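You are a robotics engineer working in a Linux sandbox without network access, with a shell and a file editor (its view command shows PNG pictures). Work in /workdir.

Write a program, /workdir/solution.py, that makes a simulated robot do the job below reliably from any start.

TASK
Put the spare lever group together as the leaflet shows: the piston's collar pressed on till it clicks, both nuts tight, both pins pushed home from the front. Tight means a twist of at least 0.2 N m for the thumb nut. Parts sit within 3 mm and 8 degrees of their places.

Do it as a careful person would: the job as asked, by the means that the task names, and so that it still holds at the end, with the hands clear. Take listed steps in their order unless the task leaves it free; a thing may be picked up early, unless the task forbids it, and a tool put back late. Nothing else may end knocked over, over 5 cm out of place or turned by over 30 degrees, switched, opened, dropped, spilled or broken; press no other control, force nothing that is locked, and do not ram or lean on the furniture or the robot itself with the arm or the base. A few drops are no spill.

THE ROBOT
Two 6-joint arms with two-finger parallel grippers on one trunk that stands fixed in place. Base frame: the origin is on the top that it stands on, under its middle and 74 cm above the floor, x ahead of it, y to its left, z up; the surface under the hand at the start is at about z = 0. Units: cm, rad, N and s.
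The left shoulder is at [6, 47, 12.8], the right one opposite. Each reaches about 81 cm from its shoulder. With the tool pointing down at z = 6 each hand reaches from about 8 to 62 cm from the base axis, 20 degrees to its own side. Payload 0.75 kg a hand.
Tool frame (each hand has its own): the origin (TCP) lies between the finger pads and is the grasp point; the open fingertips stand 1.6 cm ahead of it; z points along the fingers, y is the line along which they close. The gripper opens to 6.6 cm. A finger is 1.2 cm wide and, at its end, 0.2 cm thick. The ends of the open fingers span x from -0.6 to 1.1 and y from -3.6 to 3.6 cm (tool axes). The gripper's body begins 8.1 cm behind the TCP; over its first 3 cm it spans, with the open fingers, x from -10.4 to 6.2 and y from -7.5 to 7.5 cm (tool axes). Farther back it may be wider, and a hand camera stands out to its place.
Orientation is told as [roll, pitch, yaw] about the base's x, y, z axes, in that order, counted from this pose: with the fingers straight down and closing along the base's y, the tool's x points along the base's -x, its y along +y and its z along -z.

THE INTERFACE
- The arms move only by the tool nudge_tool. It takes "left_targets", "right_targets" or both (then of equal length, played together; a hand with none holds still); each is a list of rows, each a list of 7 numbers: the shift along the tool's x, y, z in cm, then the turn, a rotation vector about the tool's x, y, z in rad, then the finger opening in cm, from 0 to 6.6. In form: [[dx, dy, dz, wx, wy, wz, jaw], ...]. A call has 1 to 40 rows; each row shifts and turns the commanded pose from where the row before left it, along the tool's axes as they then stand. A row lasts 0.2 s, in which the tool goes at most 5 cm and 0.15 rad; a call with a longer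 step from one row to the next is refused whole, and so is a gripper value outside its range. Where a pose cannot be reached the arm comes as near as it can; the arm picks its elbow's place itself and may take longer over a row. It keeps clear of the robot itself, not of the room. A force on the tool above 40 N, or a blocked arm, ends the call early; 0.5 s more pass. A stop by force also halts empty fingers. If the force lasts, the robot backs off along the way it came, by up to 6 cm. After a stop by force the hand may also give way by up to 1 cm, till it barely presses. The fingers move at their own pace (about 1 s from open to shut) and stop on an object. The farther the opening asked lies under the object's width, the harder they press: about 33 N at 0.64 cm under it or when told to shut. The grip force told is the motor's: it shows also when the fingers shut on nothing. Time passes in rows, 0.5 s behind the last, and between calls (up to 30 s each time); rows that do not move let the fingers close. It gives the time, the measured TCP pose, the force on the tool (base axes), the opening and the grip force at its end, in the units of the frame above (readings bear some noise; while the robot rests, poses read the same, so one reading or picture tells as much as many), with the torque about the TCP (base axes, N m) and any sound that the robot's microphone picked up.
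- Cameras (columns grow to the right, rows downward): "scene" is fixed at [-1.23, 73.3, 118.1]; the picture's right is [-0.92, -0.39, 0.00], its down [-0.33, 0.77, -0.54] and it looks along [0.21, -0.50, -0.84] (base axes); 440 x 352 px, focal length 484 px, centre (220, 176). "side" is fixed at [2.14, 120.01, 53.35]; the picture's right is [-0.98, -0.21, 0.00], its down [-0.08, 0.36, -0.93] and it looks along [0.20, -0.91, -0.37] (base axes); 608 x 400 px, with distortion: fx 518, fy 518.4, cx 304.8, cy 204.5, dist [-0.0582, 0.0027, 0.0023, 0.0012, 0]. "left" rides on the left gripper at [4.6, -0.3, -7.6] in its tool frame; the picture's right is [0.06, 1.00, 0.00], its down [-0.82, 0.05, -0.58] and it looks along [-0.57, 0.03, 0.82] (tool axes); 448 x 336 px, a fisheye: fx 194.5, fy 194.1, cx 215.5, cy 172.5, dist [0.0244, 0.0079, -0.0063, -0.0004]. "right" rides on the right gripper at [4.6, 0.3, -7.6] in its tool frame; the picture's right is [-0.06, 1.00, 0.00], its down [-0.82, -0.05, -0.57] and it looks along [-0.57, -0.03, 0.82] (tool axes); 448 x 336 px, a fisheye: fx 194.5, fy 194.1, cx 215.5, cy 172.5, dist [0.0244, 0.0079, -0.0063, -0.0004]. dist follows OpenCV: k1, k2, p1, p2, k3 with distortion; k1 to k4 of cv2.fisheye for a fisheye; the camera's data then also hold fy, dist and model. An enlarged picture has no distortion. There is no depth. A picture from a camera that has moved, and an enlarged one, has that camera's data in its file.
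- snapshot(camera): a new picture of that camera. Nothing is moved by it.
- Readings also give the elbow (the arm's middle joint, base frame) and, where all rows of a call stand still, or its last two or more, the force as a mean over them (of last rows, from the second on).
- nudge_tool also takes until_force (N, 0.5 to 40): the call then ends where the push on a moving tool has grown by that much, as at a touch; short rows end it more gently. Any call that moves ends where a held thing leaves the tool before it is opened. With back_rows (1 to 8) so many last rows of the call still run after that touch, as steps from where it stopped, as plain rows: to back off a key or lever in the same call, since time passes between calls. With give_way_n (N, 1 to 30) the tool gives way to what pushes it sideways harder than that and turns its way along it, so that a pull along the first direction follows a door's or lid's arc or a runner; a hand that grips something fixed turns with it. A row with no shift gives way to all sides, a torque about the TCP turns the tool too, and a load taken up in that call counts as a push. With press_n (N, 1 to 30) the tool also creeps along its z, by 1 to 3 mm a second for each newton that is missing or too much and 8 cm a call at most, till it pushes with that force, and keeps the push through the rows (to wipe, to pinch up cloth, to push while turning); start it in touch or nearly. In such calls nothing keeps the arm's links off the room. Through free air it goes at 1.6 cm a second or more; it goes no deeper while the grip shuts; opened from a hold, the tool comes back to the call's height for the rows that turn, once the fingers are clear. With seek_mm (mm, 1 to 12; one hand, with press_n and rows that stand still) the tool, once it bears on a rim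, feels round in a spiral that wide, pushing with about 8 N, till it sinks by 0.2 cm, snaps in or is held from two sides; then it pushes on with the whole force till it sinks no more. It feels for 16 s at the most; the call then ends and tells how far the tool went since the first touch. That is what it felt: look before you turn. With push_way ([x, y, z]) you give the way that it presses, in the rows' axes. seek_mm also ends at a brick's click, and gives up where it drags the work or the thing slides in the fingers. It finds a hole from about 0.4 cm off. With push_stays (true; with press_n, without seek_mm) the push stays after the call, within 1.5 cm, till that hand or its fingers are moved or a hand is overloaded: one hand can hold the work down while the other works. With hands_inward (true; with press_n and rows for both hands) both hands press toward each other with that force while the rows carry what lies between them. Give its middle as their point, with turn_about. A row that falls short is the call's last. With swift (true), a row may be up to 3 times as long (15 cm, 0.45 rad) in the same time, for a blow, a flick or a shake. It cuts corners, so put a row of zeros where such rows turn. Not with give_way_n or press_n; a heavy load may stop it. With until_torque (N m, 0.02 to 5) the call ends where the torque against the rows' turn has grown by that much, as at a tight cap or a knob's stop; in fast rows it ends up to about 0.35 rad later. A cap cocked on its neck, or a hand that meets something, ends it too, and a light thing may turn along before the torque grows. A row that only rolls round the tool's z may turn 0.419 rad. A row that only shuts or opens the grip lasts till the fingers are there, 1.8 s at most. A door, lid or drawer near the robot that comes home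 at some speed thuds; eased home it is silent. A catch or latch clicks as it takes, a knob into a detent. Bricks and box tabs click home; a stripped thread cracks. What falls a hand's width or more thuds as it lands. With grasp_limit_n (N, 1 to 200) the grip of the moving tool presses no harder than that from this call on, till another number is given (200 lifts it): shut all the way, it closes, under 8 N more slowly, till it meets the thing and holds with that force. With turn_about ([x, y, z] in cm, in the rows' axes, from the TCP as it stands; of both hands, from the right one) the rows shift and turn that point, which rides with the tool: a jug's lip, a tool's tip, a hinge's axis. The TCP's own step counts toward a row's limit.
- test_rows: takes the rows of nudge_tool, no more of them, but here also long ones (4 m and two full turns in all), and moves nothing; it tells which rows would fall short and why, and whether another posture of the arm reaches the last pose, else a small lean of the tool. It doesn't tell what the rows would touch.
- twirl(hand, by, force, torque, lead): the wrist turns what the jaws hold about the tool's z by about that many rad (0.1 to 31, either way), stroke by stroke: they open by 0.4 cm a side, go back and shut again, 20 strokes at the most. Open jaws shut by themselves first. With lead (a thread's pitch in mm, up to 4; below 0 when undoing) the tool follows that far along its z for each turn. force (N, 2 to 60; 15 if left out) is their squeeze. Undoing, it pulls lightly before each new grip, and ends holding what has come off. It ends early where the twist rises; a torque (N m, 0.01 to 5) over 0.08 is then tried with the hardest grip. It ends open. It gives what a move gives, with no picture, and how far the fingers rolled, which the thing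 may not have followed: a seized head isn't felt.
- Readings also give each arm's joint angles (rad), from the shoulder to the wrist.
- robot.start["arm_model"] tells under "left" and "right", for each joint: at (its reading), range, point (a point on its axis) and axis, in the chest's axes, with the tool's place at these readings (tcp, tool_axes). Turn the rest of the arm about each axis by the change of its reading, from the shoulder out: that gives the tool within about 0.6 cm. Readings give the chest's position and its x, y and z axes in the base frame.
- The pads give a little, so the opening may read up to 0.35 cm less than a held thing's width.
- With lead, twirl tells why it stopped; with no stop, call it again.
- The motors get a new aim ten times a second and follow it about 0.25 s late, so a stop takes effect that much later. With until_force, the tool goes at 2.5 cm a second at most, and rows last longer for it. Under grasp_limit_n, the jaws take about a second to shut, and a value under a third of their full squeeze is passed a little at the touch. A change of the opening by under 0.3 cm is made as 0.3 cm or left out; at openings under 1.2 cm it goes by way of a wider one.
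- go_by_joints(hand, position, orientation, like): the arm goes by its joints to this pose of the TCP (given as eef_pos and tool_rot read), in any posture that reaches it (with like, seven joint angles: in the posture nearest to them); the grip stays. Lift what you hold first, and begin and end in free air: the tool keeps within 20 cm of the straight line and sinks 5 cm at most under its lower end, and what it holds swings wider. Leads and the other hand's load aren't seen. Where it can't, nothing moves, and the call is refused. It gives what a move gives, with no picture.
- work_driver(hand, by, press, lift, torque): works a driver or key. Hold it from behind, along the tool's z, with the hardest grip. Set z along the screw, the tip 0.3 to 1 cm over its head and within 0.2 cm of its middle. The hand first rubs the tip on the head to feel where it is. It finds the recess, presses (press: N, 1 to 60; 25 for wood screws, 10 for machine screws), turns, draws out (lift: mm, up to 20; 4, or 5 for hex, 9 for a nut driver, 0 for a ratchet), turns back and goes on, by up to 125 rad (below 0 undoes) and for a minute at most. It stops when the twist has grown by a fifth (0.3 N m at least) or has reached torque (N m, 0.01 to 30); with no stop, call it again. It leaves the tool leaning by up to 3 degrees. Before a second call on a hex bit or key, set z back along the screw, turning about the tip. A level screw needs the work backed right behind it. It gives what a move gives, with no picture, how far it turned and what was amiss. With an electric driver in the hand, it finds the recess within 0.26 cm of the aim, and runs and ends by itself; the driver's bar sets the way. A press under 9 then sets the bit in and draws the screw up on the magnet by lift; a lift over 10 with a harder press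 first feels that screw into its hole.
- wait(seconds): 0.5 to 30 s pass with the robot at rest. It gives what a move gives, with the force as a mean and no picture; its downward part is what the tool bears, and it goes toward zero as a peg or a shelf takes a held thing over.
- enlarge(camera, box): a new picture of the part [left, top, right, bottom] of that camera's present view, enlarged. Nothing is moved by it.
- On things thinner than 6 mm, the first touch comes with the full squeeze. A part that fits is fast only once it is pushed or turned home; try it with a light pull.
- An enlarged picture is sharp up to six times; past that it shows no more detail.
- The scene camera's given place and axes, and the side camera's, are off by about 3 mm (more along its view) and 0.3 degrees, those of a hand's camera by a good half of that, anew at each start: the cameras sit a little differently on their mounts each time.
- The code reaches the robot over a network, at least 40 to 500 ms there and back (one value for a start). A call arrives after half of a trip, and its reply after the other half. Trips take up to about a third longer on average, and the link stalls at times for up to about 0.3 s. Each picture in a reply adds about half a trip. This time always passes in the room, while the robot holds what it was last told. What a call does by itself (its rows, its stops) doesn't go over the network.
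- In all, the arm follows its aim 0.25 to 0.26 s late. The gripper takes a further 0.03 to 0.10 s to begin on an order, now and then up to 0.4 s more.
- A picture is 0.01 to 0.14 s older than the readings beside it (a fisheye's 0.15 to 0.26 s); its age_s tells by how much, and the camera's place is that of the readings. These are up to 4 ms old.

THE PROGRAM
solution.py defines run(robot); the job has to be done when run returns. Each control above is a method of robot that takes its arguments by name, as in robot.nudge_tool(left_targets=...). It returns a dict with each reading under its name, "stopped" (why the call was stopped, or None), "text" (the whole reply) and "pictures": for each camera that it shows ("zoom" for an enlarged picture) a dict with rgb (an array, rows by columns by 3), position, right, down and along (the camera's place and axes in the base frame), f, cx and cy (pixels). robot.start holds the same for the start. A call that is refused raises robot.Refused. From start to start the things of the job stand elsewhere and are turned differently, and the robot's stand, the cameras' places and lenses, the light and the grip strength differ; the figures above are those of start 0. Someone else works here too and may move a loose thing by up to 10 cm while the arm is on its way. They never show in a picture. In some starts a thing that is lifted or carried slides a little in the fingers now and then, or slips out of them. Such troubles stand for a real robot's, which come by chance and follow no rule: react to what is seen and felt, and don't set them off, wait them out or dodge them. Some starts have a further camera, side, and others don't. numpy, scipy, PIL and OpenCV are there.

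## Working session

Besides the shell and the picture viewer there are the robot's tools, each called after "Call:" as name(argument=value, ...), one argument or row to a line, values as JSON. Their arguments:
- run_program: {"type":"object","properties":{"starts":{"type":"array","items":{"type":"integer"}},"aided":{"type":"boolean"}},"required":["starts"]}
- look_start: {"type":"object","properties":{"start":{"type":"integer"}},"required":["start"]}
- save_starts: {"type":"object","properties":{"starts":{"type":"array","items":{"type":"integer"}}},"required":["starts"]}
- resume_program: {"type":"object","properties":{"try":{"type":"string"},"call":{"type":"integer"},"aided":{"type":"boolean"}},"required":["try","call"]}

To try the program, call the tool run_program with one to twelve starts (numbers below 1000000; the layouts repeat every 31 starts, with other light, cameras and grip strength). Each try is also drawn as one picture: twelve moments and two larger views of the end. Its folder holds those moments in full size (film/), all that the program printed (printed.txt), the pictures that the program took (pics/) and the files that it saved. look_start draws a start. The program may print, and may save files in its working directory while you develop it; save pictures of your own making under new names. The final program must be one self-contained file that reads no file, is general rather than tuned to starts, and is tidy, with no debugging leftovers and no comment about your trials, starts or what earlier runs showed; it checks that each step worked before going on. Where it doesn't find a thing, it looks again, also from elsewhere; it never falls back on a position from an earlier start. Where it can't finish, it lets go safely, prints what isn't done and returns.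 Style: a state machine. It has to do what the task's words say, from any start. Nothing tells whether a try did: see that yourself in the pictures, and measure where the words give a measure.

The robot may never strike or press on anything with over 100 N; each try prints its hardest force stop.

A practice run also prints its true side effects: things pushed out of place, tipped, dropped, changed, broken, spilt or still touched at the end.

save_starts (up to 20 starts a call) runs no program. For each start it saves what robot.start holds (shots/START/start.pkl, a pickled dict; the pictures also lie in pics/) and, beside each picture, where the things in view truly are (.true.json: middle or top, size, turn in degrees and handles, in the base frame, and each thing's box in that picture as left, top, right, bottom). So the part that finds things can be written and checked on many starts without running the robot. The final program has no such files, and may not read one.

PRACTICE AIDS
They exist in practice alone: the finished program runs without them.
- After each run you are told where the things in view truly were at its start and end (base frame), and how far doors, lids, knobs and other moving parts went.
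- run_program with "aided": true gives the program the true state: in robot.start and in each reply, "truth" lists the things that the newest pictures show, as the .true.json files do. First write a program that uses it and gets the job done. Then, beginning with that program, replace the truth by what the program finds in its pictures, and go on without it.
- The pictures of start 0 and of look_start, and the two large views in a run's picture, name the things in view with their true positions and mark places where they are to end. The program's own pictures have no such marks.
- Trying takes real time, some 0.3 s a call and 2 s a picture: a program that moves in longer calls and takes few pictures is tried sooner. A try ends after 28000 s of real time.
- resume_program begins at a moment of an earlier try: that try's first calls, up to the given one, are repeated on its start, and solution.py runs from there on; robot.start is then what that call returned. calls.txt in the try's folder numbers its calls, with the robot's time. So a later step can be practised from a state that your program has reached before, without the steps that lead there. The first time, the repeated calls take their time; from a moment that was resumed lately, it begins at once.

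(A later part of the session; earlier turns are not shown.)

```bash
cd /workdir && cat src/k_fit.py
```

```text
# ---------------------------------------------------------------- pressing, screwing and pinning

NUT_SEAT_Z, NUT_GRIP_Z, NUT_JAW = 10.6, 11.4, 3.25
NUT_SINK = 0.125 / (2 * math.pi)  # cm for each rad
PIN_HOME = 0.09
PULL, TRAILS_X = 4.5, 7.0  # how far the group head is pulled, and the point of it that trails behind the post
BEARING_TWIST, TIGHT_TWIST, FULL_TWIST, ROLL_FRICTION = 0.1, 0.24, 0.33, 0.04  # N m
PULL_UPS = 6


def roll_rows(angle, most):
    count = max(1, math.ceil(abs(angle) / most))
    return [[0.0] * 5 + [angle / count]] * count


class Strokes:
    """How an arm stands on a nut at the start of each stroke, and how far it can roll from there."""

    def __init__(self, nut, arm, q, span):
        self.nut, self.arm, self.span = nut, arm, span
        self.axes = nut.holder.world()[:3, :3].T @ arm.pose_at(q)[:3, :3]

    def tool(self, height=0.0):
        x, y, z = self.nut.pose[:3, 3]
        ends = np.array([x, y, max(NUT_GRIP_Z, z + 0.45) + height])
        return self.nut.holder.world() @ frame(self.axes, ends - self.axes @ ON_ROLL_AXIS)


class Fitter(Hands):
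    """The skills that make the parts fast."""

    def __init__(self, robot):
        super().__init__(robot)
        self.stands_tried = []

    def stand_over(self, thing, grips, height, jaw, near, seat=None):
        """Bring the best-placed empty hand over a seated part; gives the arm, and its pose at a height over the grip."""
        seat, options = seat or thing.berth, []
        out = seat.way()
        for arm, (index, grip) in itertools.product(self.arms, enumerate(grips)):
            room = self.room(arm, near, alone=True)
            stand = best_stand(arm, seat.world(), thing.kind, grip, out * height, grip.width + 0.1, room, False)
            if stand:
                options.append((stand.cost + grip.cost + self.stands_tried.count((thing, arm, index)), arm, index, stand))
        if not options:
            raise Trouble(f"no way for a hand to the {thing.kind.name}")
        _, arm, index, stand = min(options, key=lambda o: o[0])
        self.stands_tried.append((thing, arm, index))

        def tool(above):
            return seat.world(above) @ stand.turn @ grips[index].pose

        self.set_jaw(arm, jaw, rows=3)
        self.approach(arm, stand.way[-1])
        self.sight(arm, seat.holder)
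        way = way_out(arm, tool(height - 0.1), out * 0.1, arm.width, self.room(arm, near, alone=True)) or stand.way
        self.drive(arm, way[:0:-1], 1.0)
        self.settle(arm, tool(height), way=-out, tolerance=0.2, slack=0.4, tries=3)
        arm.lane = out
        return arm, tool

    def draw_closer(self, head):
        """Pull the group head a few centimetres toward a shoulder, by the foot of its post."""
        grips = [pinch((POST_X, 0, 4.5), 3.2, lean, depth=0.5) for lean in (-50, -60, -70)]
        arm, tool = self.stand_over(head, grips, 3.0, 3.2, [], Place(head, np.eye(4), 3.0, axis=-EYE[0]))
        post, tail = carry(head.pose, [(POST_X, 0, 0), (TRAILS_X, 0, 0)])
        way = unit((arm.shoulder - post) * (1, 1, 0))

        def pulled(distance):
            return flat(*(post + way * distance)[:2], 0, math.atan2(*(tail - post - way * distance)[1::-1])) @ shift(-POST_X)

        raised = carry(pulled(PULL), HEAD.points) + UP
        if self.room(arm, [head], alone=True).distance(raised).min() < 0.9 or self.ease(arm, tool(0.0), 0.9) > 0.4:
            raise Trouble("no room to pull the group head closer")
        self.play(arm, arm.rows_to_rest())
        self.set_jaw(arm, 0.0, grasp_limit_n=200)
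        gone = 0.0
        for _ in range(12):
            if gone < PULL - 0.3 and norm(arm.force) < 30:
                gone += self.shove(arm, way, 0.6) or 0.0
        self.play(arm, arm.rows_to_rest())
        self.set_jaw(arm, 3.2, rows=3)
        head.put(pulled(gone), spread(0.5, 0.02, 0.003, 0.08))
        self.withdraw(arm, [head])
        self.sight(arm, head)

    def push_down(self, arm, most, limit):
        """Aim up to `most` cm below what the hand meets, till a snap is heard or the force is `limit`, then ease off.

        Gives the tool's pose at its lowest.
        """
        self.snapped, beyond, sunk = False, 0.0, 0.0
        while beyond < most and sunk < 3.0 and norm(arm.force) < limit and not self.snapped:
            step = 0.4 if 0.5 < beyond and norm(arm.force) < limit - 10 else 0.25
            went = self.shove(arm, -UP, step)
            if went is None:
                return arm.world()
            beyond, sunk = max(0.0, beyond + step - went), sunk + went
        deepest = arm.world()
        self.shove(arm, UP, beyond)
        return deepest

    def press_collar(self, collar, piston):
        """Press on the collar's boss with the fingertips on both sides of the rod, till it clicks."""
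        pokes = [poke(1.6, 1.8, lean, (lean / 16) ** 2) for lean in range(-30, 31, 5)]
        arm, tool = self.stand_over(collar, pokes, 2.8, 2.6, [collar])
        self.set_jaw(arm, 1.85, rows=4)
        self.look(arm, [piston.holder, piston])
        self.settle(arm, tool(2.6))
        self.ease(arm, tool(0.5), 0.7)
        self.push_down(arm, 6.5, 37.0)
        clicked = self.snapped
        self.ease(arm, tool(3.0), 1.5)
        self.set_jaw(arm, 2.6, rows=3)
        self.withdraw(arm, [collar])
        if not clicked:
            raise Trouble("the collar has not clicked")

    def press_cover(self, cover, piston):
        """Press the cover down on both sides of the rod; tells how far above its seat it is felt to lie."""
        pokes = [poke(1.0, 5.4, lean, (lean / 16) ** 2) for lean in range(-40, 41, 8)]
        arm, tool = self.stand_over(cover, pokes, 3.0, 5.4, [cover])
        self.look(arm, [cover.holder, piston])
        self.ease(arm, tool(0.0), 0.7)
        height = carry(self.push_down(arm, 1.0, 30.0), PINCH)[2] - carry(tool(0.0), PINCH)[2]
        self.withdraw(arm, [cover, piston])
        return arm, height

    def square_piston(self, piston):
        """Pinch the flat end of the rod, which turns it into line with the post's."""
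        grips = [pinch((0, 0, 11.45), 2.4, lean, cost=(lean / 30) ** 2) for lean in (0, 10, -10, 20, -20, 30, -30, -40)]
        arm, tool = self.stand_over(piston, grips, 2.2, 2.4, [piston])
        self.look(arm, [piston.holder, piston])
        self.settle(arm, tool(2.0), tolerance=0.1)
        self.ease(arm, tool(0.0), 1.0)
        self.settle(arm, tool(0.0), tolerance=0.1, tries=3)
        self.play(arm, arm.rows_to_rest())
        self.set_jaw(arm, 0.0, grasp_limit_n=12.0)
        width = arm.width
        self.set_jaw(arm, 2.4, rows=3, grasp_limit_n=200)
        piston.put(piston.berth.pose, spread(0.04, 0.05, 0.004, 0.02), piston.holder, piston.berth)
        self.withdraw(arm, [piston])
        if not 0.3 < width < 1.0:
            raise Trouble(f"the end of the piston rod is felt {width:.2f} cm wide")

    def gauge_pin(self, arm, pin):
        """How far the head of a pin that is in its holes is seen to stand off the lever."""
        self.belief.loosen(pin, np.diag([0.03, 0.25, 0.06, 0.07, 0.01, 0.07]) ** 2)
        if not self.look(arm, [pin.holder, pin], carry(pin.world(), CUBE * 2.5))[1]:
            self.sight(arm, pin)
        return float((pin.pose - pin.berth.pose)[:3, 3] @ FRONT)

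    def push_pin(self, pin):
        """Push a pin on with the shut fingertips, slowly, till its head is seen and felt to lie on the lever."""
        pokes = [poke(1.6, 2.4, lean, cost, HEAD_UP) for lean, cost in PIN_LEANS]
        arm, tool = self.stand_over(pin, pokes, 1.6, 2.4, [pin])
        out = self.gauge_pin(arm, pin)
        for beyond in (0.08, 0.16, 0.25):
            self.set_jaw(arm, 0.0, rows=3)
            self.settle(arm, tool(out + 0.6), way=-arm.lane, tolerance=0.12, tries=3)
            felt_out = self.ease(arm, tool(-beyond), 0.35) - beyond
            self.ease(arm, tool(0.6), 0.3)
            self.ease(arm, tool(1.6), 1.0)
            self.set_jaw(arm, 2.4, rows=3)
            out = self.gauge_pin(arm, pin)
            if out < PIN_HOME and felt_out < 2 * PIN_HOME:
                break
        self.withdraw(arm, [pin])
        if out > 2 * PIN_HOME:
            raise Trouble(f"the pin stands {out:.2f} cm out")

    def turning_stand(self, arm, nut):
        """The arm's posture at the start of a stroke on a nut, and the roll that there is room for; or None."""
        spot = carry(nut.holder.world(), (*nut.pose[:2, 3], NUT_GRIP_Z))
        room = self.room(arm, [nut], alone=True)
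        tool = frame(rot_z(math.atan2(*(spot - arm.shoulder)[1::-1])) @ DOWNWARD, spot + UP * PINCH[2])
        q = leaned_into_reach(arm, shift(z=1.8) @ tool, spot + UP * 1.8, 0.0)
        q = None if q is None else arm.reach(shift(z=-1.8) @ arm.pose_at(q))
        if q is None:
            return None
        rolls = np.arange(-2.7, 2.71, 0.05)
        free = [elbow_room(arm, np.r_[q[:5], roll], NUT_JAW, room) > 0.3 for roll in rolls]
        runs = [list(run) for fine, run in itertools.groupby(range(len(rolls)), free.__getitem__) if fine]
        if not runs:
            return None
        run = max(runs, key=lambda r: len(r) - 3 * abs(rolls[r].mean()))
        return np.r_[q[:5], rolls[run[0]]], min(rolls[run[-1]] - rolls[run[0]], 2.0)

    def start_nut(self, arm, place, turn):
        """Press the held nut onto its stud till it is seen to sit on the thread."""
        nut, head = arm.held, place.holder

        def tool(distance):
            return place.world(distance) @ turn @ inv(nut.pose)

        for _ in range(5):
            self.look_at_load(arm, [head])
            self.settle(arm, tool(0.7), nut.pose[:3, 3], tolerance=0.06)
            self.ease(arm, tool(0.0), 0.8, nut.pose[:3, 3])
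            for _ in range(2):
                self.shove(arm, -UP, 0.4)
            self.play(arm, arm.rows_to_rest())
            self.belief.loosen(nut, slip(nut.pose, 0.1, 0.04))
            self.look_at_load(arm, [head])
            off = gap(place.world(), nut.world())[:3]
            if norm(off[:2]) < 0.2 and off[2] < 0.17:
                return
            self.step(arm, tool(0.9), nut.pose[:3, 3], UP, 0.1, 0.4, True)
        raise Trouble("the thumb nut does not start on its stud")

    def grasp_nut(self, nut):
        """Put the open fingers round a nut on its stud, at the start of a stroke."""
        stands = [(arm, *stand) for arm in self.arms for stand in [self.turning_stand(arm, nut)] if stand]
        if not stands:
            raise Trouble("no room to turn the thumb nut")
        strokes = Strokes(nut, *max(stands, key=lambda s: s[2] + 4 * tilt_of(s[0].pose_at(s[1]))))
        arm = strokes.arm
        way = way_out(arm, strokes.tool(), UP * 1.8, NUT_JAW, self.room(arm, [nut], alone=True))
        if way is None:
            raise Trouble("no way for a hand to the thumb nut")
        self.set_jaw(arm, NUT_JAW, rows=2)
        self.approach(arm, way[-1])
        self.watch_nut(strokes)
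        self.settle(arm, strokes.tool(1.8), ON_ROLL_AXIS, tolerance=0.12, slack=0.4)
        if self.ease(arm, strokes.tool(), 0.9, ON_ROLL_AXIS) > 0.4:
            raise Trouble("the fingers met something beside the thumb nut")
        return strokes

    def watch_nut(self, strokes):
        nut = strokes.nut
        self.belief.loosen(nut.holder, spread(0.1, 0, 0, 0.01))
        self.belief.loosen(nut, spread(0, 0.15, 0, 0))
        self.sight_all(strokes.arm, [nut.holder, nut])

    def centre_on_nut(self, strokes):
        for tolerance, slack in ((0.14, 0.25), (0.25, 0.35)):
            self.settle(strokes.arm, strokes.tool(), ON_ROLL_AXIS, tolerance=tolerance, slack=slack, tries=3)
        if abs(self.miss(strokes.arm, strokes.tool(), ON_ROLL_AXIS, -UP)[1]) > 0.5:
            raise Trouble("the fingers are not level with the thumb nut")

    def run_down(self, strokes):
        """Turn a nut with a light grip, which cannot drag the head, till it is about to meet the cover."""
        arm, nut, span = strokes.arm, strokes.nut, strokes.span
        shut = [row + [0.0] for row in [STILL, *roll_rows(span, 0.4), STILL]]
        stalls = 0
        while nut.pose[2, 3] > NUT_SEAT_Z + 0.13 and stalls < 3:
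            before = nut.pose[2, 3]
            count = int(np.clip((before - NUT_SEAT_Z - 0.08) / NUT_SINK / span, 1, 7 / span))
            for _ in range(count):
                self.centre_on_nut(strokes)
                self.play(arm, arm.rows_to_rest() + shut + [STILL] * 2 + roll_rows(-span, 0.4) + [STILL],
                          grasp_limit_n=6.0 + 5 * stalls)
            self.watch_nut(strokes)
            stalls += before - nut.pose[2, 3] < 0.3 * count * span * NUT_SINK

    def grip_hard(self, strokes):
        """Shut the fingers on a nut with all their force; gives the wrist's roll."""
        arm = strokes.arm
        self.centre_on_nut(strokes)
        self.play(arm, arm.rows_to_rest() + [STILL + [0.0]], grasp_limit_n=200)
        arm.jaw = 0.0
        return arm.q[5]

    def roll_back(self, arm, roll):
        self.set_jaw(arm, NUT_JAW, rows=3)
        arm.aim[5] = arm.reading[5]
        self.play(arm, arm.rows_to_rest() + roll_rows(roll - arm.q[5], 0.3) + [STILL])
        arm.aim[5] = arm.reading[5]

    def pull_up(self, strokes):
        """Turn a nut that bears on in short steps, till the twist is full; gives the most twist that it took."""
        arm = strokes.arm
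        lost = ROLL_FRICTION + 0.25 * norm(strokes.axes[:2, 2])  # a leaning hand spends some of its twist on the stud
        roll, twists = self.grip_hard(strokes), [0.0]
        while len(twists) < 9 and sum(twists[-2:]) / 2 < FULL_TWIST:
            self.play(arm, roll_rows(0.1, 0.05) + [STILL] * 2)
            twists.append(-float(arm.moment @ arm.world()[:3, 2]) - lost)
        self.roll_back(arm, roll)
        return max(np.convolve(twists, (0.5, 0.5), "valid"))

    def comes_to_bear(self, strokes):
        """Make a whole stroke with the hardest grip; tells whether the twist rose in it."""
        arm, roll = strokes.arm, self.grip_hard(strokes)
        rose = self.attempt(arm, roll_rows(strokes.span, 0.06), until_torque=0.18) and arm.width > 2.0
        self.roll_back(arm, roll)
        return rose

    def tighten(self, strokes):
        """Turn a nut till it bears, then pull it up, to the full twist if the fingers hold that; gives the twist."""
        twists = [0.0]
        for _ in range(int(20 / strokes.span) + PULL_UPS):
            if twists[-1] > BEARING_TWIST or self.comes_to_bear(strokes):
                twists.append(self.pull_up(strokes))
                if twists[-1] >= FULL_TWIST or len(twists) > PULL_UPS and max(twists) > TIGHT_TWIST:
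                    return max(twists)
            self.watch_nut(strokes)
        raise Trouble("the thumb nut does not come tight")
```

```bash
cd /workdir && grep -a PRINT runs/064_start218/log.txt | cut -c1-200 | tail -70
```

```text
 173  199.5  PRINT Trouble while trying to put the first seal on: the grip on the seal is 4.18 cm wide
 774 1226.4  PRINT Trouble while trying to put a pin in: the pin does not go in
 826 1287.3  PRINT Trouble while trying to put a pin in: the pin does not go in
 965 1507.2  PRINT The lever group is put together.
```

```bash
cd /workdir && sed -n '/^ *7[23][0-9] /,/^ *86[0-9] /p' runs/064_start218/log.txt | cut -c1-230 | head -150; ls runs/064_start218 runs/064_start218/pics | head -60; cat dev/x7.py | head -120
```

```text
 720 1156.1     . nudge r 3  pos [ 30.73 -24.81   4.42] F [ 1.5  0.7 -0.3] M [ 0.22 -0.05  0.01] w 1.36 4.1  
 721 1157.3     . nudge r 3  pos [ 30.28 -24.61   4.4 ] F [-0.3 -2.1 -0.4] M [ 0.19 -0.04  0.08] w 1.36 3.6  
 721 1157.3     -> -0.02
 722 1157.3      see parts board OK score 0.75 n 347 chi 0.6 off [ 0.   -0.06  0.  ] [-0.   0.1 -0.1] sd 0.50 err [ 0.12 -0.16  0.01] tilt 0.3/0 yaw -124.2/-124.0 cpu 0.6
 722 1157.3      see pin OK score 0.59 n 80 chi 0.3 off [-0.01 -0.01  0.02] [-1.   0.2 -0.5] sd 0.15 err [ 0.12 -0.18 -0.18] tilt 94.0/91 yaw -34.9/-123.0 cpu 0.0
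 722 1157.3    ease(right,_,0.55)
 723 1159.2     . nudge r 3  pos [ 29.91 -24.31   4.42] F [ 0.9 -1.2  0.1] M [ 0.18 -0.05  0.05] w 1.36 4.0  
 724 1160.3     . nudge r 3  pos [ 29.61 -24.08   4.45] F [ 0.9 -0.3  0.2] M [ 0.2  -0.1   0.06] w 1.36 3.6  
 725 1161.5     . nudge r 3  pos [ 29.24 -23.82   4.46] F [-0.5 -1.2 -0.5] M [ 0.17 -0.09  0.07] w 1.36 3.8  
 725 1161.5     -> -0.02
 726 1161.5      see parts board OK score 0.81 n 343 chi 0.1 off [ 0.01 -0.03 -0.02] [ 0. -0. -0.] sd 0.50 err [ 0.13 -0.19  0.01] tilt 0.3/0 yaw -124.1/-124.0 cpu 0.6
 726 1161.5      see pin OK score 0.56 n 92 chi 0.2 off [ 0.    0.01 -0.06] [ 0.7 -0.1  0. ] sd 0.14 err [ 0.09 -0.2  -0.06] tilt 93.1/91 yaw -35.0/-123.0 cpu 0.0
 727 1163.7    . nudge r 4 {'grasp_limit_n': 200} pos [ 29.24 -23.82   4.49] F [ 0.1 -1.2  0.6] M [ 0.18 -0.05  0.04] w 1.26 32.2  
 728 1165.7   . nudge r 7  pos [ 29.21 -23.72   8.48] F [-1.1  0.3 -6.7] M [ 0.18 -0.13  0.1 ] w 1.26 32.3  
 729 1165.7     see pin OK score 0.64 n 275 chi 5.5 off [-0.01  0.02 -0.14] [ 3.2  0.1 -0.5] sd 0.10 err [ 0.07 -0.2   0.09] tilt 90.6/91 yaw -34.7/-123.0 cpu 0.1
 729 1165.7  PLAN right cost 1.55 grip 0.39 home
 729 1165.7  STATE fit | put a pin in | real 928 cpu 86
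 729 1165.7  bring(right,_,_)
 729 1165.7   approach(right,_)
 729 1165.7    park(left)
 729 1165.7    travel(right,_,_)
 730 1174.4     . nudge r 39  pos [18.97 17.5  18.83] F [ -0.9 -14.9  -3.8] M [-0.03  0.02 -0.04] w 1.26 32.3  
 730 1174.4     check_table(right)
 732 1175.5     . nudge r 2  pos [18.86 18.28 18.29] F [ -0.5 -15.1  -2.2] M [-0.13 -0.04 -0.09] w 1.26 33.0  
 733 1175.5     see pin OK score 0.53 n 117 chi 1.7 off [ 0.01 -0.02  0.06] [-0.6 -0.2  0.6] sd 0.07 err [ 0.43 -0.04 -0.13] tilt 89.3/92 yaw 32.3/-100.0 cpu 0.1
 733 1175.5     see lever OK score 0.80 n 429 chi 3.0 off [-0.05 -0.08  0.18] [-0.1 -0.3  0.1] sd 0.16 err [ 0.28 -0.11  0.04] tilt 0.8/0 yaw -102.1/-102.0 cpu 0.3
 733 1175.5     see group head OK score 0.85 n 81 chi 2.3 off [ 0.08 -0.03 -0.01] [ 0.1  0.1 -0.1] sd 0.07 err [ 0.38 -0.04  0.02] tilt 0.1/0 yaw -102.2/-102.0 cpu 0.1
 734 1177.9   . nudge r 6  pos [18.75 18.31 15.29] F [ 0.7 -1.   2.5] M [-0.22  0.06 -0.16] w 1.26 32.5  
 734 1177.9     settled across 0.12 along 0.10 turn 0.3 band [0.84 0.99 1.1  0.91 0.71 0.98]
 735 1177.9     see pin OK score 0.55 n 117 chi 0.9 off [ 0.01 -0.01  0.06] [-0.5 -0.1  0.4] sd 0.08 err [ 0.44  0.01 -0.05] tilt 89.7/92 yaw 32.4/-101.0 cpu 0.1
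 735 1177.9     see lever OK score 0.80 n 456 chi 1.2 off [-0.01 -0.   -0.02] [-0.1 -0.2  0. ] sd 0.05 err [ 0.27 -0.11  0.06] tilt 0.5/0 yaw -102.1/-102.0 cpu 0.1
 735 1177.9     see group head OK score 0.84 n 63 chi 0.4 off [ 0.02 -0.01  0.  ] [0.1 0.  0.1] sd 0.05 err [ 0.38 -0.04  0.02] tilt 0.1/0 yaw -102.3/-102.0 cpu 0.1
 736 1179.5   . nudge r 3  pos [19.67 18.09 15.25] F [0.8 4.1 0.5] M [-0.2  -0.02 -0.13] w 1.26 33.0  
 737 1180.5   . nudge r 2  pos [19.68 18.09 15.26] F [-0.2  3.4 -0.4] M [-0.12  0.03 -0.04] w 1.26 32.6  
 738 1181.5   . nudge r 2  pos [19.68 18.09 15.27] F [-0.4  2.9 -0.5] M [-0.11  0.02 -0.05] w 1.26 32.3  
 739 1182.4   . nudge r 2  pos [19.67 18.09 15.28] F [0.8 5.3 0.5] M [-0.16  0.01 -0.08] w 1.26 31.8  
 740 1183.4   . nudge r 2  pos [19.67 18.09 15.28] F [-0.2  5.2  0.9] M [-0.15  0.05 -0.07] w 1.26 32.0  
 740 1183.4     settled across 0.09 along 0.02 turn 0.5 band [0.86 0.99 1.11 0.91 0.71 0.95]
 740 1183.4   ease(right,_,1.20,_)
 741 1184.8    . nudge r 4  pos [20.59 17.88 15.32] F [ 0.5  0.8 -1.3] M [-0.1   0.04 -0.04] w 1.26 32.6  
 741 1184.8    -> 0.07
 741 1184.8   ease(right,_,0.90,_)
 742 1186.1    . nudge r 4  pos [20.81 17.87 15.26] F [-3.3 -2.8 -2.2] M [-0.2   0.03 -0.06] w 1.26 32.7  
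 742 1186.1    -> 1.63
 742 1186.1   ease(right,_,1.20,_)
 743 1187.6    . nudge r 4  pos [19.8  18.11 15.32] F [-0.7 -3.9 -1.9] M [ 0.02 -0.08  0.01] w 1.26 33.3  
 744 1189.0    . nudge r 4  pos [18.88 18.17 15.34] F [ 0.4 -4.2 -2. ] M [0.17 0.06 0.12] w 1.26 32.2  
 744 1189.0    -> 0.04
 745 1189.0     see pin OK score 0.56 n 115 chi 0.4 off [ 0.01 -0.01  0.06] [-0.7 -0.1  0.4] sd 0.13 err [ 0.36  0.   -0.15] tilt 90.2/92 yaw 32.2/-101.0 cpu 0.1
 745 1189.0     see lever OK score 0.81 n 478 chi 0.5 off [-0.01  0.03 -0.03] [-0.1 -0.  -0.1] sd 0.20 err [ 0.26 -0.13  0.07] tilt 0.5/0 yaw -102.0/-102.0 cpu 0.5
 745 1189.0     see group head OK score 0.89 n 61 chi 1.6 off [ 0.04 -0.03 -0.05] [0.2 0.1 0. ] sd 0.08 err [ 0.36 -0.08  0.02] tilt 0.1/0 yaw -102.3/-102.0 cpu 0.1
 746 1191.0   . nudge r 3  pos [19.61 18.02 15.41] F [-0.3 -5.2 -2.7] M [0.18 0.06 0.13] w 1.26 32.7  
 747 1192.0   . nudge r 2  pos [19.57 18.05 15.4 ] F [ 0.2  3.4 -0.4] M [-0.18 -0.03 -0.13] w 1.26 32.5  
 748 1192.9   . nudge r 2  pos [19.75 18.03 15.42] F [-0.5  3.  -0.3] M [-0.11  0.05 -0.07] w 1.26 32.8  
 749 1193.9   . nudge r 2  pos [19.72 17.9  15.37] F [ 0.9 -8.  -2.5] M [0.2  0.08 0.08] w 1.26 32.6  
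 750 1194.9   . nudge r 2  pos [19.67 18.02 15.49] F [ 0.7  5.5 -0.4] M [-0.02  0.06 -0.03] w 1.26 32.2  
 750 1194.9     settled across 0.14 along -0.01 turn 0.5 band [0.92 0.99 1.1  0.89 0.71 0.84]
 750 1194.9   ease(right,_,1.20,_)
 751 1196.2    . nudge r 4  pos [20.09 17.99 15.47] F [-2.1 -0.3 -1.2] M [ 0.13 -0.05  0.13] w 1.26 33.0  
 751 1196.2    -> 0.59
 751 1196.2   ease(right,_,1.20,_)
 752 1198.2    . nudge r 7  pos [18.77 18.14 15.27] F [ 1.9 16.6  0.4] M [-0.24  0.06 -0.08] w 1.26 32.1  
 752 1198.2    -> -0.05
 753 1198.2     see pin OK score 0.54 n 114 chi 0.2 off [ 0.   -0.01  0.04] [-0.8 -0.   0.3] sd 0.14 err [ 0.35  0.11 -0.25] tilt 90.2/93 yaw 32.9/-101.0 cpu 0.1
 753 1198.2     see lever OK score 0.81 n 465 chi 0.2 off [-0.01 -0.04 -0.  ] [ 0.1 -0.1  0.1] sd 0.20 err [ 0.27 -0.12  0.07] tilt 0.5/0 yaw -102.2/-102.0 cpu 0.4
 753 1198.2     see group head OK score 0.80 n 65 chi 0.9 off [0.   0.01 0.03] [ 0.1  0.1 -0. ] sd 0.08 err [ 0.37 -0.05  0.02] tilt 0.1/0 yaw -102.4/-102.0 cpu 0.1
 754 1200.1   . nudge r 3  pos [19.64 18.   15.36] F [-0.7  5.1 -0.2] M [-0.15 -0.03 -0.13] w 1.26 32.4  
 754 1200.1     settled across 0.05 along 0.04 turn 0.3 band [0.9  0.99 1.11 0.92 0.7  0.97]
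 754 1200.1   ease(right,_,1.20,_)
 755 1201.9    . nudge r 6  pos [20.23 18.07 15.37] F [-1.7  5.8  0. ] M [-0.19 -0.01 -0.12] w 1.26 32.4  
 755 1201.9    -> 0.48
 755 1201.9   ease(right,_,1.20,_)
 756 1204.1    . nudge r 8  pos [18.85 18.03 15.31] F [ 0.2 -4.5 -1.7] M [0.17 0.09 0.1 ] w 1.26 32.6  
 756 1204.1    -> 0.02
 757 1204.1     see pin OK score 0.55 n 114 chi 0.0 off [ 0.   -0.    0.01] [-0.2 -0.   0.2] sd 0.14 err [ 0.44  0.08 -0.18] tilt 90.0/93 yaw 32.5/-101.0 cpu 0.1
 757 1204.1     see lever OK score 0.80 n 485 chi 0.4 off [-0.05  0.02  0.03] [-0.1 -0.1 -0.1] sd 0.20 err [ 0.26 -0.17  0.08] tilt 0.4/0 yaw -102.1/-102.0 cpu 0.5
 757 1204.1     see group head OK score 0.84 n 63 chi 0.9 off [ 0.01 -0.03 -0.01] [0.1 0.  0.1] sd 0.08 err [ 0.35 -0.04  0.02] tilt 0.1/0 yaw -102.4/-102.0 cpu 0.1
 758 1206.1   . nudge r 3  pos [19.58 17.95 15.47] F [-0.7  1.4 -0.4] M [-0.03  0.08  0.  ] w 1.26 32.3  
 759 1207.1   . nudge r 2  pos [19.59 17.96 15.49] F [ 0.3  0.2 -0.9] M [0.01 0.05 0.  ] w 1.26 32.7  
 760 1208.1   . nudge r 2  pos [19.59 17.93 15.42] F [-0.5 -1.1 -1.7] M [ 0.05 -0.01  0.07] w 1.26 32.5  
 760 1208.1     settled across 0.07 along 0.06 turn 0.3 band [0.94 0.99 1.11 0.98 0.69 1.04]
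 760 1208.1   ease(right,_,1.20,_)
 761 1209.4    . nudge r 4  pos [20.04 17.9  15.42] F [-2.6 -3.2 -2.8] M [ 0.09 -0.07  0.06] w 1.26 32.7  
 761 1209.4    -> 0.61
 761 1209.4   ease(right,_,1.20,_)
 762 1211.4    . nudge r 7  pos [18.93 18.17 15.58] F [0.5 5.6 0. ] M [-0.16  0.06 -0.07] w 1.26 32.6  
 762 1211.4    -> 0.09
 763 1211.4     see pin OK score 0.55 n 116 chi 0.0 off [ 0. -0.  0.] [ 0.4 -0.1  0.1] sd 0.14 err [ 0.41  0.14 -0.13] tilt 90.2/92 yaw 32.8/-101.0 cpu 0.1
 763 1211.4     see lever OK score 0.80 n 479 chi 0.4 off [-0.02 -0.03 -0.02] [ 0.1 -0.1  0.1] sd 0.19 err [ 0.28 -0.07  0.08] tilt 0.4/0 yaw -102.3/-102.0 cpu 0.5
 763 1211.4     see group head OK score 0.77 n 64 chi 0.9 off [-0.01 -0.02  0.04] [ 0.   0.1 -0. ] sd 0.08 err [0.39 0.   0.02] tilt 0.1/0 yaw -102.6/-102.0 cpu 0.1
 764 1213.4   . nudge r 3  pos [19.64 17.98 15.51] F [-0.9 -8.3 -3.7] M [ 0.17 -0.06  0.06] w 1.26 32.2  
 764 1213.4     settled across 0.04 along 0.07 turn 0.4 band [0.96 0.99 1.11 0.97 0.69 1.01]
 764 1213.4   ease(right,_,1.20,_)
 765 1215.2    . nudge r 6  pos [20.07 18.07 15.68] F [-1.9  8.5  0.9] M [-0.21  0.13 -0.14] w 1.26 32.2  
 765 1215.2    -> 0.66
 765 1215.2   ease(right,_,1.20,_)
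 766 1217.2    . nudge r 7  pos [18.96 18.11 15.49] F [ 0.2  3.8 -0.9] M [0.14 0.01 0.1 ] w 1.26 32.7  
 766 1217.2    -> 0.09
 767 1217.2     see pin OK score 0.54 n 116 chi 0.0 off [ 0.  0. -0.] [-0.1 -0.   0. ] sd 0.14 err [ 0.43  0.09 -0.22] tilt 90.5/92 yaw 32.8/-101.0 cpu 0.1
 767 1217.2     see lever OK score 0.80 n 488 chi 0.4 off [ 0.01 -0.01  0.  ] [-0.1 -0.   0.1] sd 0.20 err [ 0.29 -0.07  0.08] tilt 0.4/0 yaw -102.3/-102.0 cpu 0.5
 767 1217.2     see group head OK score 0.78 n 63 chi 0.7 off [0.02 0.   0.02] [-0.  0. -0.] sd 0.08 err [0.4  0.01 0.02] tilt 0.1/0 yaw -102.5/-102.0 cpu 0.1
 768 1219.2   . nudge r 3  pos [19.81 18.   15.51] F [-0.5  6.5  0.5] M [-0.19 -0.05 -0.11] w 1.26 32.5  
 769 1220.2   . nudge r 2  pos [19.67 17.95 15.37] F [-0.2 -3.7 -1.7] M [ 0.21 -0.05  0.11] w 1.26 32.4  
 770 1221.2   . nudge r 2  pos [19.79 17.96 15.44] F [-0.2  1.9  0.5] M [-0.11  0.01 -0.08] w 1.26 32.5  
 771 1222.1   . nudge r 2  pos [19.77 17.89 15.39] F [-1.4 -0.8 -1.9] M [ 0.11 -0.03  0.05] w 1.26 32.3  
 772 1223.1   . nudge r 2  pos [19.85 17.9  15.48] F [ 0.8 -2.  -1.4] M [0.01 0.01 0.01] w 1.26 32.5  
 772 1223.1     settled across 0.15 along -0.13 turn 1.0 band [0.91 0.99 1.1  0.92 0.72 0.89]
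 772 1223.1   ease(right,_,1.20,_)
 773 1224.5    . nudge r 4  pos [20.11 17.98 15.47] F [-2.4  4.   0. ] M [-0.22 -0.02 -0.13] w 1.26 33.3  
 773 1224.5    -> 0.64
 773 1224.5   ease(right,_,1.20,_)
 774 1226.4    . nudge r 7  pos [18.96 18.27 15.59] F [ 0.1 -8.2 -0.2] M [0.05 0.07 0.04] w 1.26 33.0  
 774 1226.4    -> 0.08
 774 1226.4  TRACE bring < fit
 774 1226.4  CHECKPOINT t774 774
 774 1226.4  PRINT Trouble while trying to put a pin in: the pin does not go in
 774 1226.4  STATE recover | put a pin in | real 976 cpu 92
 774 1226.4  check_load(left,_)
 774 1226.4  retreat(left)
 774 1226.4  check_load(right,_)
 775 1227.6   . nudge r 3  pos [18.95 18.28 15.59] F [ 1.1 -7.9 -0.4] M [0.07 0.1  0.02] w 1.26 32.4  
 775 1227.6  retreat(right)
 775 1227.6   withdraw(right,_)
 776 1229.4    . nudge r 6  pos [18.57 18.31 18.45] F [-0.3 -1.3 -5.8] M [ 0.19 -0.08  0.12] w 1.26 33.0  
 776 1229.4  STATE fit | put a pin in | real 978 cpu 92
 776 1229.4  bring(right,_,_)
 776 1229.4   approach(right,_)
 776 1229.4    park(left)
 776 1229.4    travel(right,_,_)
 776 1229.4     check_table(right)
 778 1230.5     . nudge r 2  pos [18.84 18.2  18.21] F [ 0.7 17.4  1.6] M [-0.2   0.04 -0.09] w 1.26 32.5  
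 779 1230.5     see pin OK score 0.55 n 116 chi 0.0 off [-0.    0.   -0.01] [ 0.3 -0.   0.1] sd 0.14 err [ 0.32  0.06 -0.15] tilt 89.6/93 yaw 32.3/-100.0 cpu 0.1
 779 1230.5     see lever OK score 0.82 n 438 chi 0.2 off [ 0.01  0.06 -0.01] [ 0. -0. -0.] sd 0.22 err [ 0.24 -0.18  0.09] tilt 0.4/0 yaw -102.2/-102.0 cpu 0.4
 779 1230.5     see group head OK score 0.90 n 60 chi 0.3 off [ 0.05  0.02 -0.05] [0. 0. 0.] sd 0.10 err [ 0.33 -0.04  0.03] tilt 0.1/0 yaw -102.5/-102.0 cpu 0.1
 780 1232.6   . nudge r 4  pos [18.94 18.1  15.59] F [0.1 1.6 4.1] M [-0.2   0.06 -0.08] w 1.26 32.2  
 780 1232.6     settled across 0.21 along -0.13 turn 0.3 band [0.92 1.03 1.02 0.85 0.74 0.93]
 781 1232.6     see pin OK score 0.55 n 115 chi 0.0 off [ 0. -0.  0.] [-0.1  0.  -0. ] sd 0.09 err [ 0.44  0.06 -0.18] tilt 89.6/93 yaw 32.3/-100.0 cpu 0.1
 781 1232.6     see lever OK score 0.80 n 481 chi 2.2 off [-0.02 -0.06  0.  ] [-0.1  0.  -0. ] sd 0.04 err [ 0.27 -0.17  0.09] tilt 0.4/0 yaw -102.2/-102.0 cpu 0.1
 781 1232.6     see group head OK score 0.82 n 63 chi 0.5 off [-0.02 -0.01  0.01] [0.  0.  0.1] sd 0.05 err [ 0.36 -0.02  0.03] tilt 0.1/0 yaw -102.5/-102.0 cpu 0.1
 782 1234.2   . nudge r 3  pos [19.6  17.89 15.44] F [-0.7 -4.8 -2.9] M [ 0.03 -0.08  0.03] w 1.26 32.3  
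 783 1235.1   . nudge r 2  pos [19.7  17.87 15.38] F [-0.3 -1.8 -1.7] M [-0.19 -0.04 -0.1 ] w 1.26 32.6  
 784 1236.1   . nudge r 2  pos [19.6  18.07 15.49] F [-0.4  9.7  2.3] M [-0.2  -0.04 -0.13] w 1.26 32.4  
 785 1237.1   . nudge r 2  pos [19.67 18.   15.46] F [-0.5  3.8 -0.3] M [ 0.1  -0.02  0.07] w 1.26 32.4  
 785 1237.1     settled across 0.07 along 0.04 turn 0.7 band [0.93 1.03 1.04 0.83 0.85 0.92]
 785 1237.1   ease(right,_,1.20,_)
 786 1238.5    . nudge r 4  pos [20.12 17.95 15.41] F [-3.   2.7 -1.7] M [-0.23  0.04 -0.1 ] w 1.26 32.8  
 786 1238.5    -> 0.59
 786 1238.5   ease(right,_,1.20,_)
 787 1240.4    . nudge r 7  pos [18.98 17.96 15.23] F [ 1.7 17.4  0.2] M [-0.18  0.08 -0.11] w 1.26 32.4  
 788 1241.4    . nudge r 2  pos [18.81 18.1  15.39] F [-0.4 -6.1 -2.9] M [-0.2   0.1  -0.14] w 1.26 32.3  
runs/064_start218:
calls.pkl
calls.txt
ck_00.pkl
ck_01.pkl
ck_02.pkl
ck_03.pkl
ck_04.pkl
ck_05.pkl
ck_06.pkl
ck_07.pkl
ck_08.pkl
ck_09.pkl
ck_10.pkl
ck_11.pkl
ck_12.pkl
ck_13.pkl
ck_14.pkl
ck_15.pkl
ck_16.pkl
ck_17.pkl
ck_18.pkl
ck_19.pkl
ck_20.pkl
ck_t173.pkl
ck_t774.pkl
ck_t826.pkl
film
film.png
log.txt
pics
printed.txt
solution.py
v0004.jpg
v0006.jpg
v0008.jpg
v0012.jpg
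v0014.jpg
v0016.jpg
v0018.jpg
v0019.jpg
v0020.jpg
v0022.jpg
v0024.jpg
v0026.jpg
v0027.jpg
v0028.jpg
v0029.jpg
v0031.jpg
v0032.jpg
v0034.jpg
v0037.jpg
v0038.jpg
v0039.jpg
v0040.jpg
v0041.jpg
v0045.jpg
v0046.jpg
v0047.jpg
v0048.jpg
_print=print
def print(*a):
    say('PRINT',*a); _print(f'[{G.n}]',' '.join(map(str,a)).replace('Trouble while trying to','T:')[:105])
def state_traced(name):
    f=getattr(Job,name)
    @functools.wraps(f)
    def g(self):
        if name=='choose' and DEV.get('ck',1):
            k=sum(s.done for s in self.steps)
            if k!=getattr(G,'k',-1) and not self.cell.missing():
                G.k=k; self.state=self.choose; checkpoint(self,f'{k:02d}')
                if k>=DEV.get('stop',99): return None
        if name!='choose': say('STATE',name,'|',self.step.text,f'| real {time.time()-G.t0:.0f} cpu {time.process_time():.0f}')
        try: r=f(self)
        except Exception as e_:
            if not isinstance(e_,Trouble): say('BUG',traceback.format_exc()); _print('BUG',repr(e_))
            say('TRACE',' < '.join(f.name for f in traceback.extract_tb(sys.exc_info()[2])[::-1] if f.name not in('g','wrapped','w')))
            G.nt=getattr(G,'nt',0)+1
            if G.nt<5: checkpoint(self,f't{G.n}')
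            raise
        if name in('fetch','make_room') and r==self.fit: say('PLAN',self.move.arm.name,f'cost {self.move.cost:.2f} grip {self.move.grip.cost:.2f}','home' if self.move.place is self.step.place else 'RELAY')
        return r
    setattr(Job,name,g)
for n in ('survey','draw_closer','choose','search','fetch','make_room','fit','check','fasten','recover','give_up','finish'): state_traced(n)
TRIES_A_STEP=DEV.get('tries',TRIES_A_STEP)
def run(robot):
    tap=Tap(robot)
    try:
        if DEV.get('from_'):
            job=restore(DEV['from_'],tap); job.cell.robot=tap; G.last=robot.start; G.k=sum(s.done for s in job.steps)
            for s_ in job.steps: s_.__dict__.setdefault('relays',0)
            for s_ in job.steps:
                if s_.thing.kind is PIN and s_.place and not isinstance(s_.place,PinHole): s_.place.__class__=PinHole; s_.place.slides=s_.place.pose[0,3]<-1
            if DEV.get('hook'): exec(DEV['hook'])
            if 'ck_t' in DEV['from_']: job.step.troubles+=1; job.state=job.recover
        else: job=Job(tap)
        job.run()
    except Exception:
        say(traceback.format_exc()); _print(traceback.format_exc()[-600:])
    finish()
```

```bash
cd /workdir && ls runs/064_start218 | grep -E 'v07[2-9]|v08' | tr '\n' ' '; sed -n '/^ *82[6-9] /,/^ *90[0-9] /p' runs/064_start218/log.txt | grep -aE 'see |->|PRINT|PLAN|STATE' | cut -c1-190 | head -70
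```

```text
v0722.jpg v0726.jpg v0729.jpg v0733.jpg v0735.jpg v0745.jpg v0753.jpg v0757.jpg v0763.jpg v0767.jpg v0779.jpg v0781.jpg v0789.jpg v0797.jpg v0806.jpg v0811.jpg v0819.jpg v0829.jpg v0840.jpg v0847.jpg v0849.jpg v0854.jpg v0858.jpg v0860.jpg v0868.jpg v0869.jpg v0876.jpg v0877.jpg v0879.jpg v0887.jpg v0890.jpg v0894.jpg v0897.jpg  826 1287.3    -> 0.00
 826 1287.3  PRINT Trouble while trying to put a pin in: the pin does not go in
 826 1287.3  STATE recover | put a pin in | real 1025 cpu 97
 829 1290.3    see pin OK score 0.69 n 279 chi 4.1 off [-0.02  0.04 -0.24] [ 2.8  0.3 -0.9] sd 0.14 err [ 0.32 -0.11 -0.03] tilt 87.8/93 yaw 31.7/-101.0 cpu 0.1
 836 1312.6   -> -0.05
 840 1316.7     see pin OK score 0.63 n 199 chi 4.2 off [ 0.36 -0.02 -0.04] [-0.7  0.6 -1.4] sd 0.37 err [ 0.25 -0.11 -0.01] tilt 90.1/90 yaw 76.3/1.0 cpu 0.1
 840 1316.7  STATE fetch | put a pin in | real 1041 cpu 99
 847 1336.3      see pin OK score 0.56 n 198 chi 9.5 off [-0.09 -0.26  0.2 ] [ 0.4  0.7 -0.7] sd 0.22 err [ 0.36 -0.21 -0.02] tilt 90.1/90 yaw 76.9/1.0 cpu 0.1
 849 1338.7      see pin OK score 0.51 n 271 chi 2.2 off [ 0.01  0.06 -0.  ] [ 0.5 -0.6  0.9] sd 0.11 err [ 0.35 -0.16 -0.02] tilt 90.1/90 yaw 76.3/1.0 cpu 0.2
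 850 1340.2    -> -0.10
 854 1343.7     see pin OK score 0.45 n 245 chi 0.6 off [-0.    0.04  0.05] [ 0.9 -0.2  0.4] sd 0.13 err [ 0.32 -0.09 -0.01] tilt 90.9/90 yaw -89.1/1.0 cpu 0.1
 854 1343.7  PLAN left cost 2.28 grip 2.00 home
 854 1343.7  STATE fit | put a pin in | real 1052 cpu 100
 858 1352.1     see pin OK score 0.68 n 134 chi 2.2 off [-0.    0.04 -0.05] [-1.6 -0.2  0.1] sd 0.07 err [ 0.28 -0.24 -0.12] tilt 88.8/90 yaw 138.1/-102.0 cpu 0.1
 858 1352.1     see lever OK score 0.74 n 264 chi 1.1 off [-0.03 -0.07  0.02] [-0.2  0.3 -0.1] sd 0.30 err [ 0.24 -0.2   0.09] tilt 0.3/0 yaw -101.8/-102.0 cpu 0.2
 858 1352.1     see group head OK score 0.84 n 451 chi 8.5 off [-0.19  0.05  0.06] [-0.5 -0.2 -0.1] sd 0.14 err [ 0.29 -0.1   0.03] tilt 0.2/0 yaw -101.8/-102.0 cpu 0.1
 860 1354.4     see pin OK score 0.65 n 148 chi 0.1 off [ 0.   -0.    0.01] [-0.2 -0.   0. ] sd 0.08 err [ 0.33 -0.16 -0.1 ] tilt 89.2/90 yaw 138.2/-102.0 cpu 0.1
 860 1354.4     see lever OK score 0.74 n 286 chi 1.6 off [0.01 0.01 0.04] [0.1 0.1 0.1] sd 0.05 err [ 0.23 -0.16  0.08] tilt 0.3/0 yaw -101.6/-102.0 cpu 0.1
 860 1354.4     see group head OK score 0.83 n 475 chi 7.7 off [-0.06  0.06  0.03] [-0.2 -0.3 -0.1] sd 0.05 err [ 0.32 -0.11  0.03] tilt 0.2/0 yaw -101.8/-102.0 cpu 0.1
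 862 1357.4    -> 0.09
 864 1360.1    -> 0.10
 867 1365.0  STATE check | put a pin in | real 1073 cpu 102
 868 1365.0    see group head OK score 0.83 n 432 chi 1.2 off [-0.02  0.   -0.04] [-0.1 -0.1  0. ] sd 0.11 err [ 0.28 -0.08  0.03] tilt 0.2/0 yaw -101.8/-102.0 cpu 0.2
 868 1365.0    see lever OK score 0.79 n 341 chi 2.7 off [ 0.08 -0.01 -0.  ] [0.  0.2 0.1] sd 0.22 err [ 0.2  -0.17  0.07] tilt 0.3/0 yaw -101.6/-102.0 cpu 0.2
 869 1365.0    see lever OK score 0.88 n 329 chi 2.4 off [ 0.03 -0.04  0.03] [0.1 0.  0. ] sd 0.04 err [ 0.21 -0.18  0.06] tilt 0.3/0 yaw -101.6/-102.0 cpu 0.2
 869 1365.0    see pin OK score 0.66 n 101 chi 16.2 off [ 0.06 -0.3   0.17] [-4.1 -1.1  1.2] sd 0.22 err [ 0.32 -0.25 -0.19] tilt 85.5/94 yaw 138.8/-101.0 cpu 0.2
 869 1365.0  STATE fetch | put a pin in | real 1074 cpu 102
 876 1381.8      see parts board OK score 0.80 n 449 chi 0.4 off [-0.    0.07  0.02] [-0.1 -0.  -0.1] sd 0.16 err [ 0.07 -0.17  0.01] tilt 0.3/0 yaw -124.1/-124.0 cpu 0.1
 877 1381.8      see pin OK score 0.66 n 109 chi 2.8 off [-0.01 -0.    0.03] [ 1.1 -0.1  0.4] sd 0.12 err [ 0.01 -0.21 -0.05] tilt 89.5/91 yaw -124.0/-124.0 cpu 0.1
 879 1384.3      see pin OK score 0.53 n 140 chi 3.4 off [ 0.   -0.02  0.02] [ 1.  -0.2  0.9] sd 0.11 err [ 0.01 -0.23 -0.06] tilt 89.3/91 yaw -124.2/-124.0 cpu 0.1
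 882 1389.0    -> -0.02
 886 1394.5     -> 0.03
 887 1394.5      see parts board OK score 0.84 n 247 chi 0.4 off [-0.01 -0.02  0.  ] [0.  0.  0.3] sd 0.50 err [ 0.09 -0.16  0.01] tilt 0.3/0 yaw -124.4/-124.0 cpu 0.4
 887 1394.5      see pin OK score 0.63 n 63 chi 0.4 off [-0.   -0.    0.08] [-0.8  0.1 -0.4] sd 0.16 err [ 0.06 -0.22 -0.13] tilt 90.5/90 yaw -49.7/-124.0 cpu 0.0
 889 1397.4     -> 0.05
 890 1397.4      see parts board OK score 0.82 n 233 chi 0.2 off [0.02 0.03 0.  ] [ 0.  0. -0.] sd 0.50 err [ 0.05 -0.15  0.01] tilt 0.3/0 yaw -124.3/-124.0 cpu 0.4
 890 1397.4      see pin OK score 0.57 n 77 chi 0.2 off [ 0.01 -0.01  0.03] [-0.4 -0.   0.4] sd 0.15 err [-0.   -0.12 -0.21] tilt 91.1/91 yaw -49.8/-125.0 cpu 0.0
 893 1401.5     -> -0.02
 894 1401.5      see parts board OK score 0.82 n 207 chi 0.2 off [-0.02 -0.04 -0.  ] [ 0.1  0.  -0. ] sd 0.50 err [ 0.09 -0.15  0.01] tilt 0.3/0 yaw -124.3/-124.0 cpu 0.4
 894 1401.5      see pin OK score 0.51 n 86 chi 0.6 off [ 0.   -0.01 -0.1 ] [ 2.7 -0.1 -0.1] sd 0.15 err [ 0.04 -0.09 -0.1 ] tilt 88.8/91 yaw -48.7/-124.0 cpu 0.0
 897 1405.3     see pin OK score 0.74 n 225 chi 2.3 off [ 0.    0.02 -0.11] [ 0.2 -0.2  0.8] sd 0.09 err [ 0.07 -0.15  0.04] tilt 88.5/91 yaw -48.6/-125.0 cpu 0.1
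 897 1405.3  PLAN right cost 1.11 grip 0.14 home
 897 1405.3  STATE fit | put a pin in | real 1094 cpu 105
```

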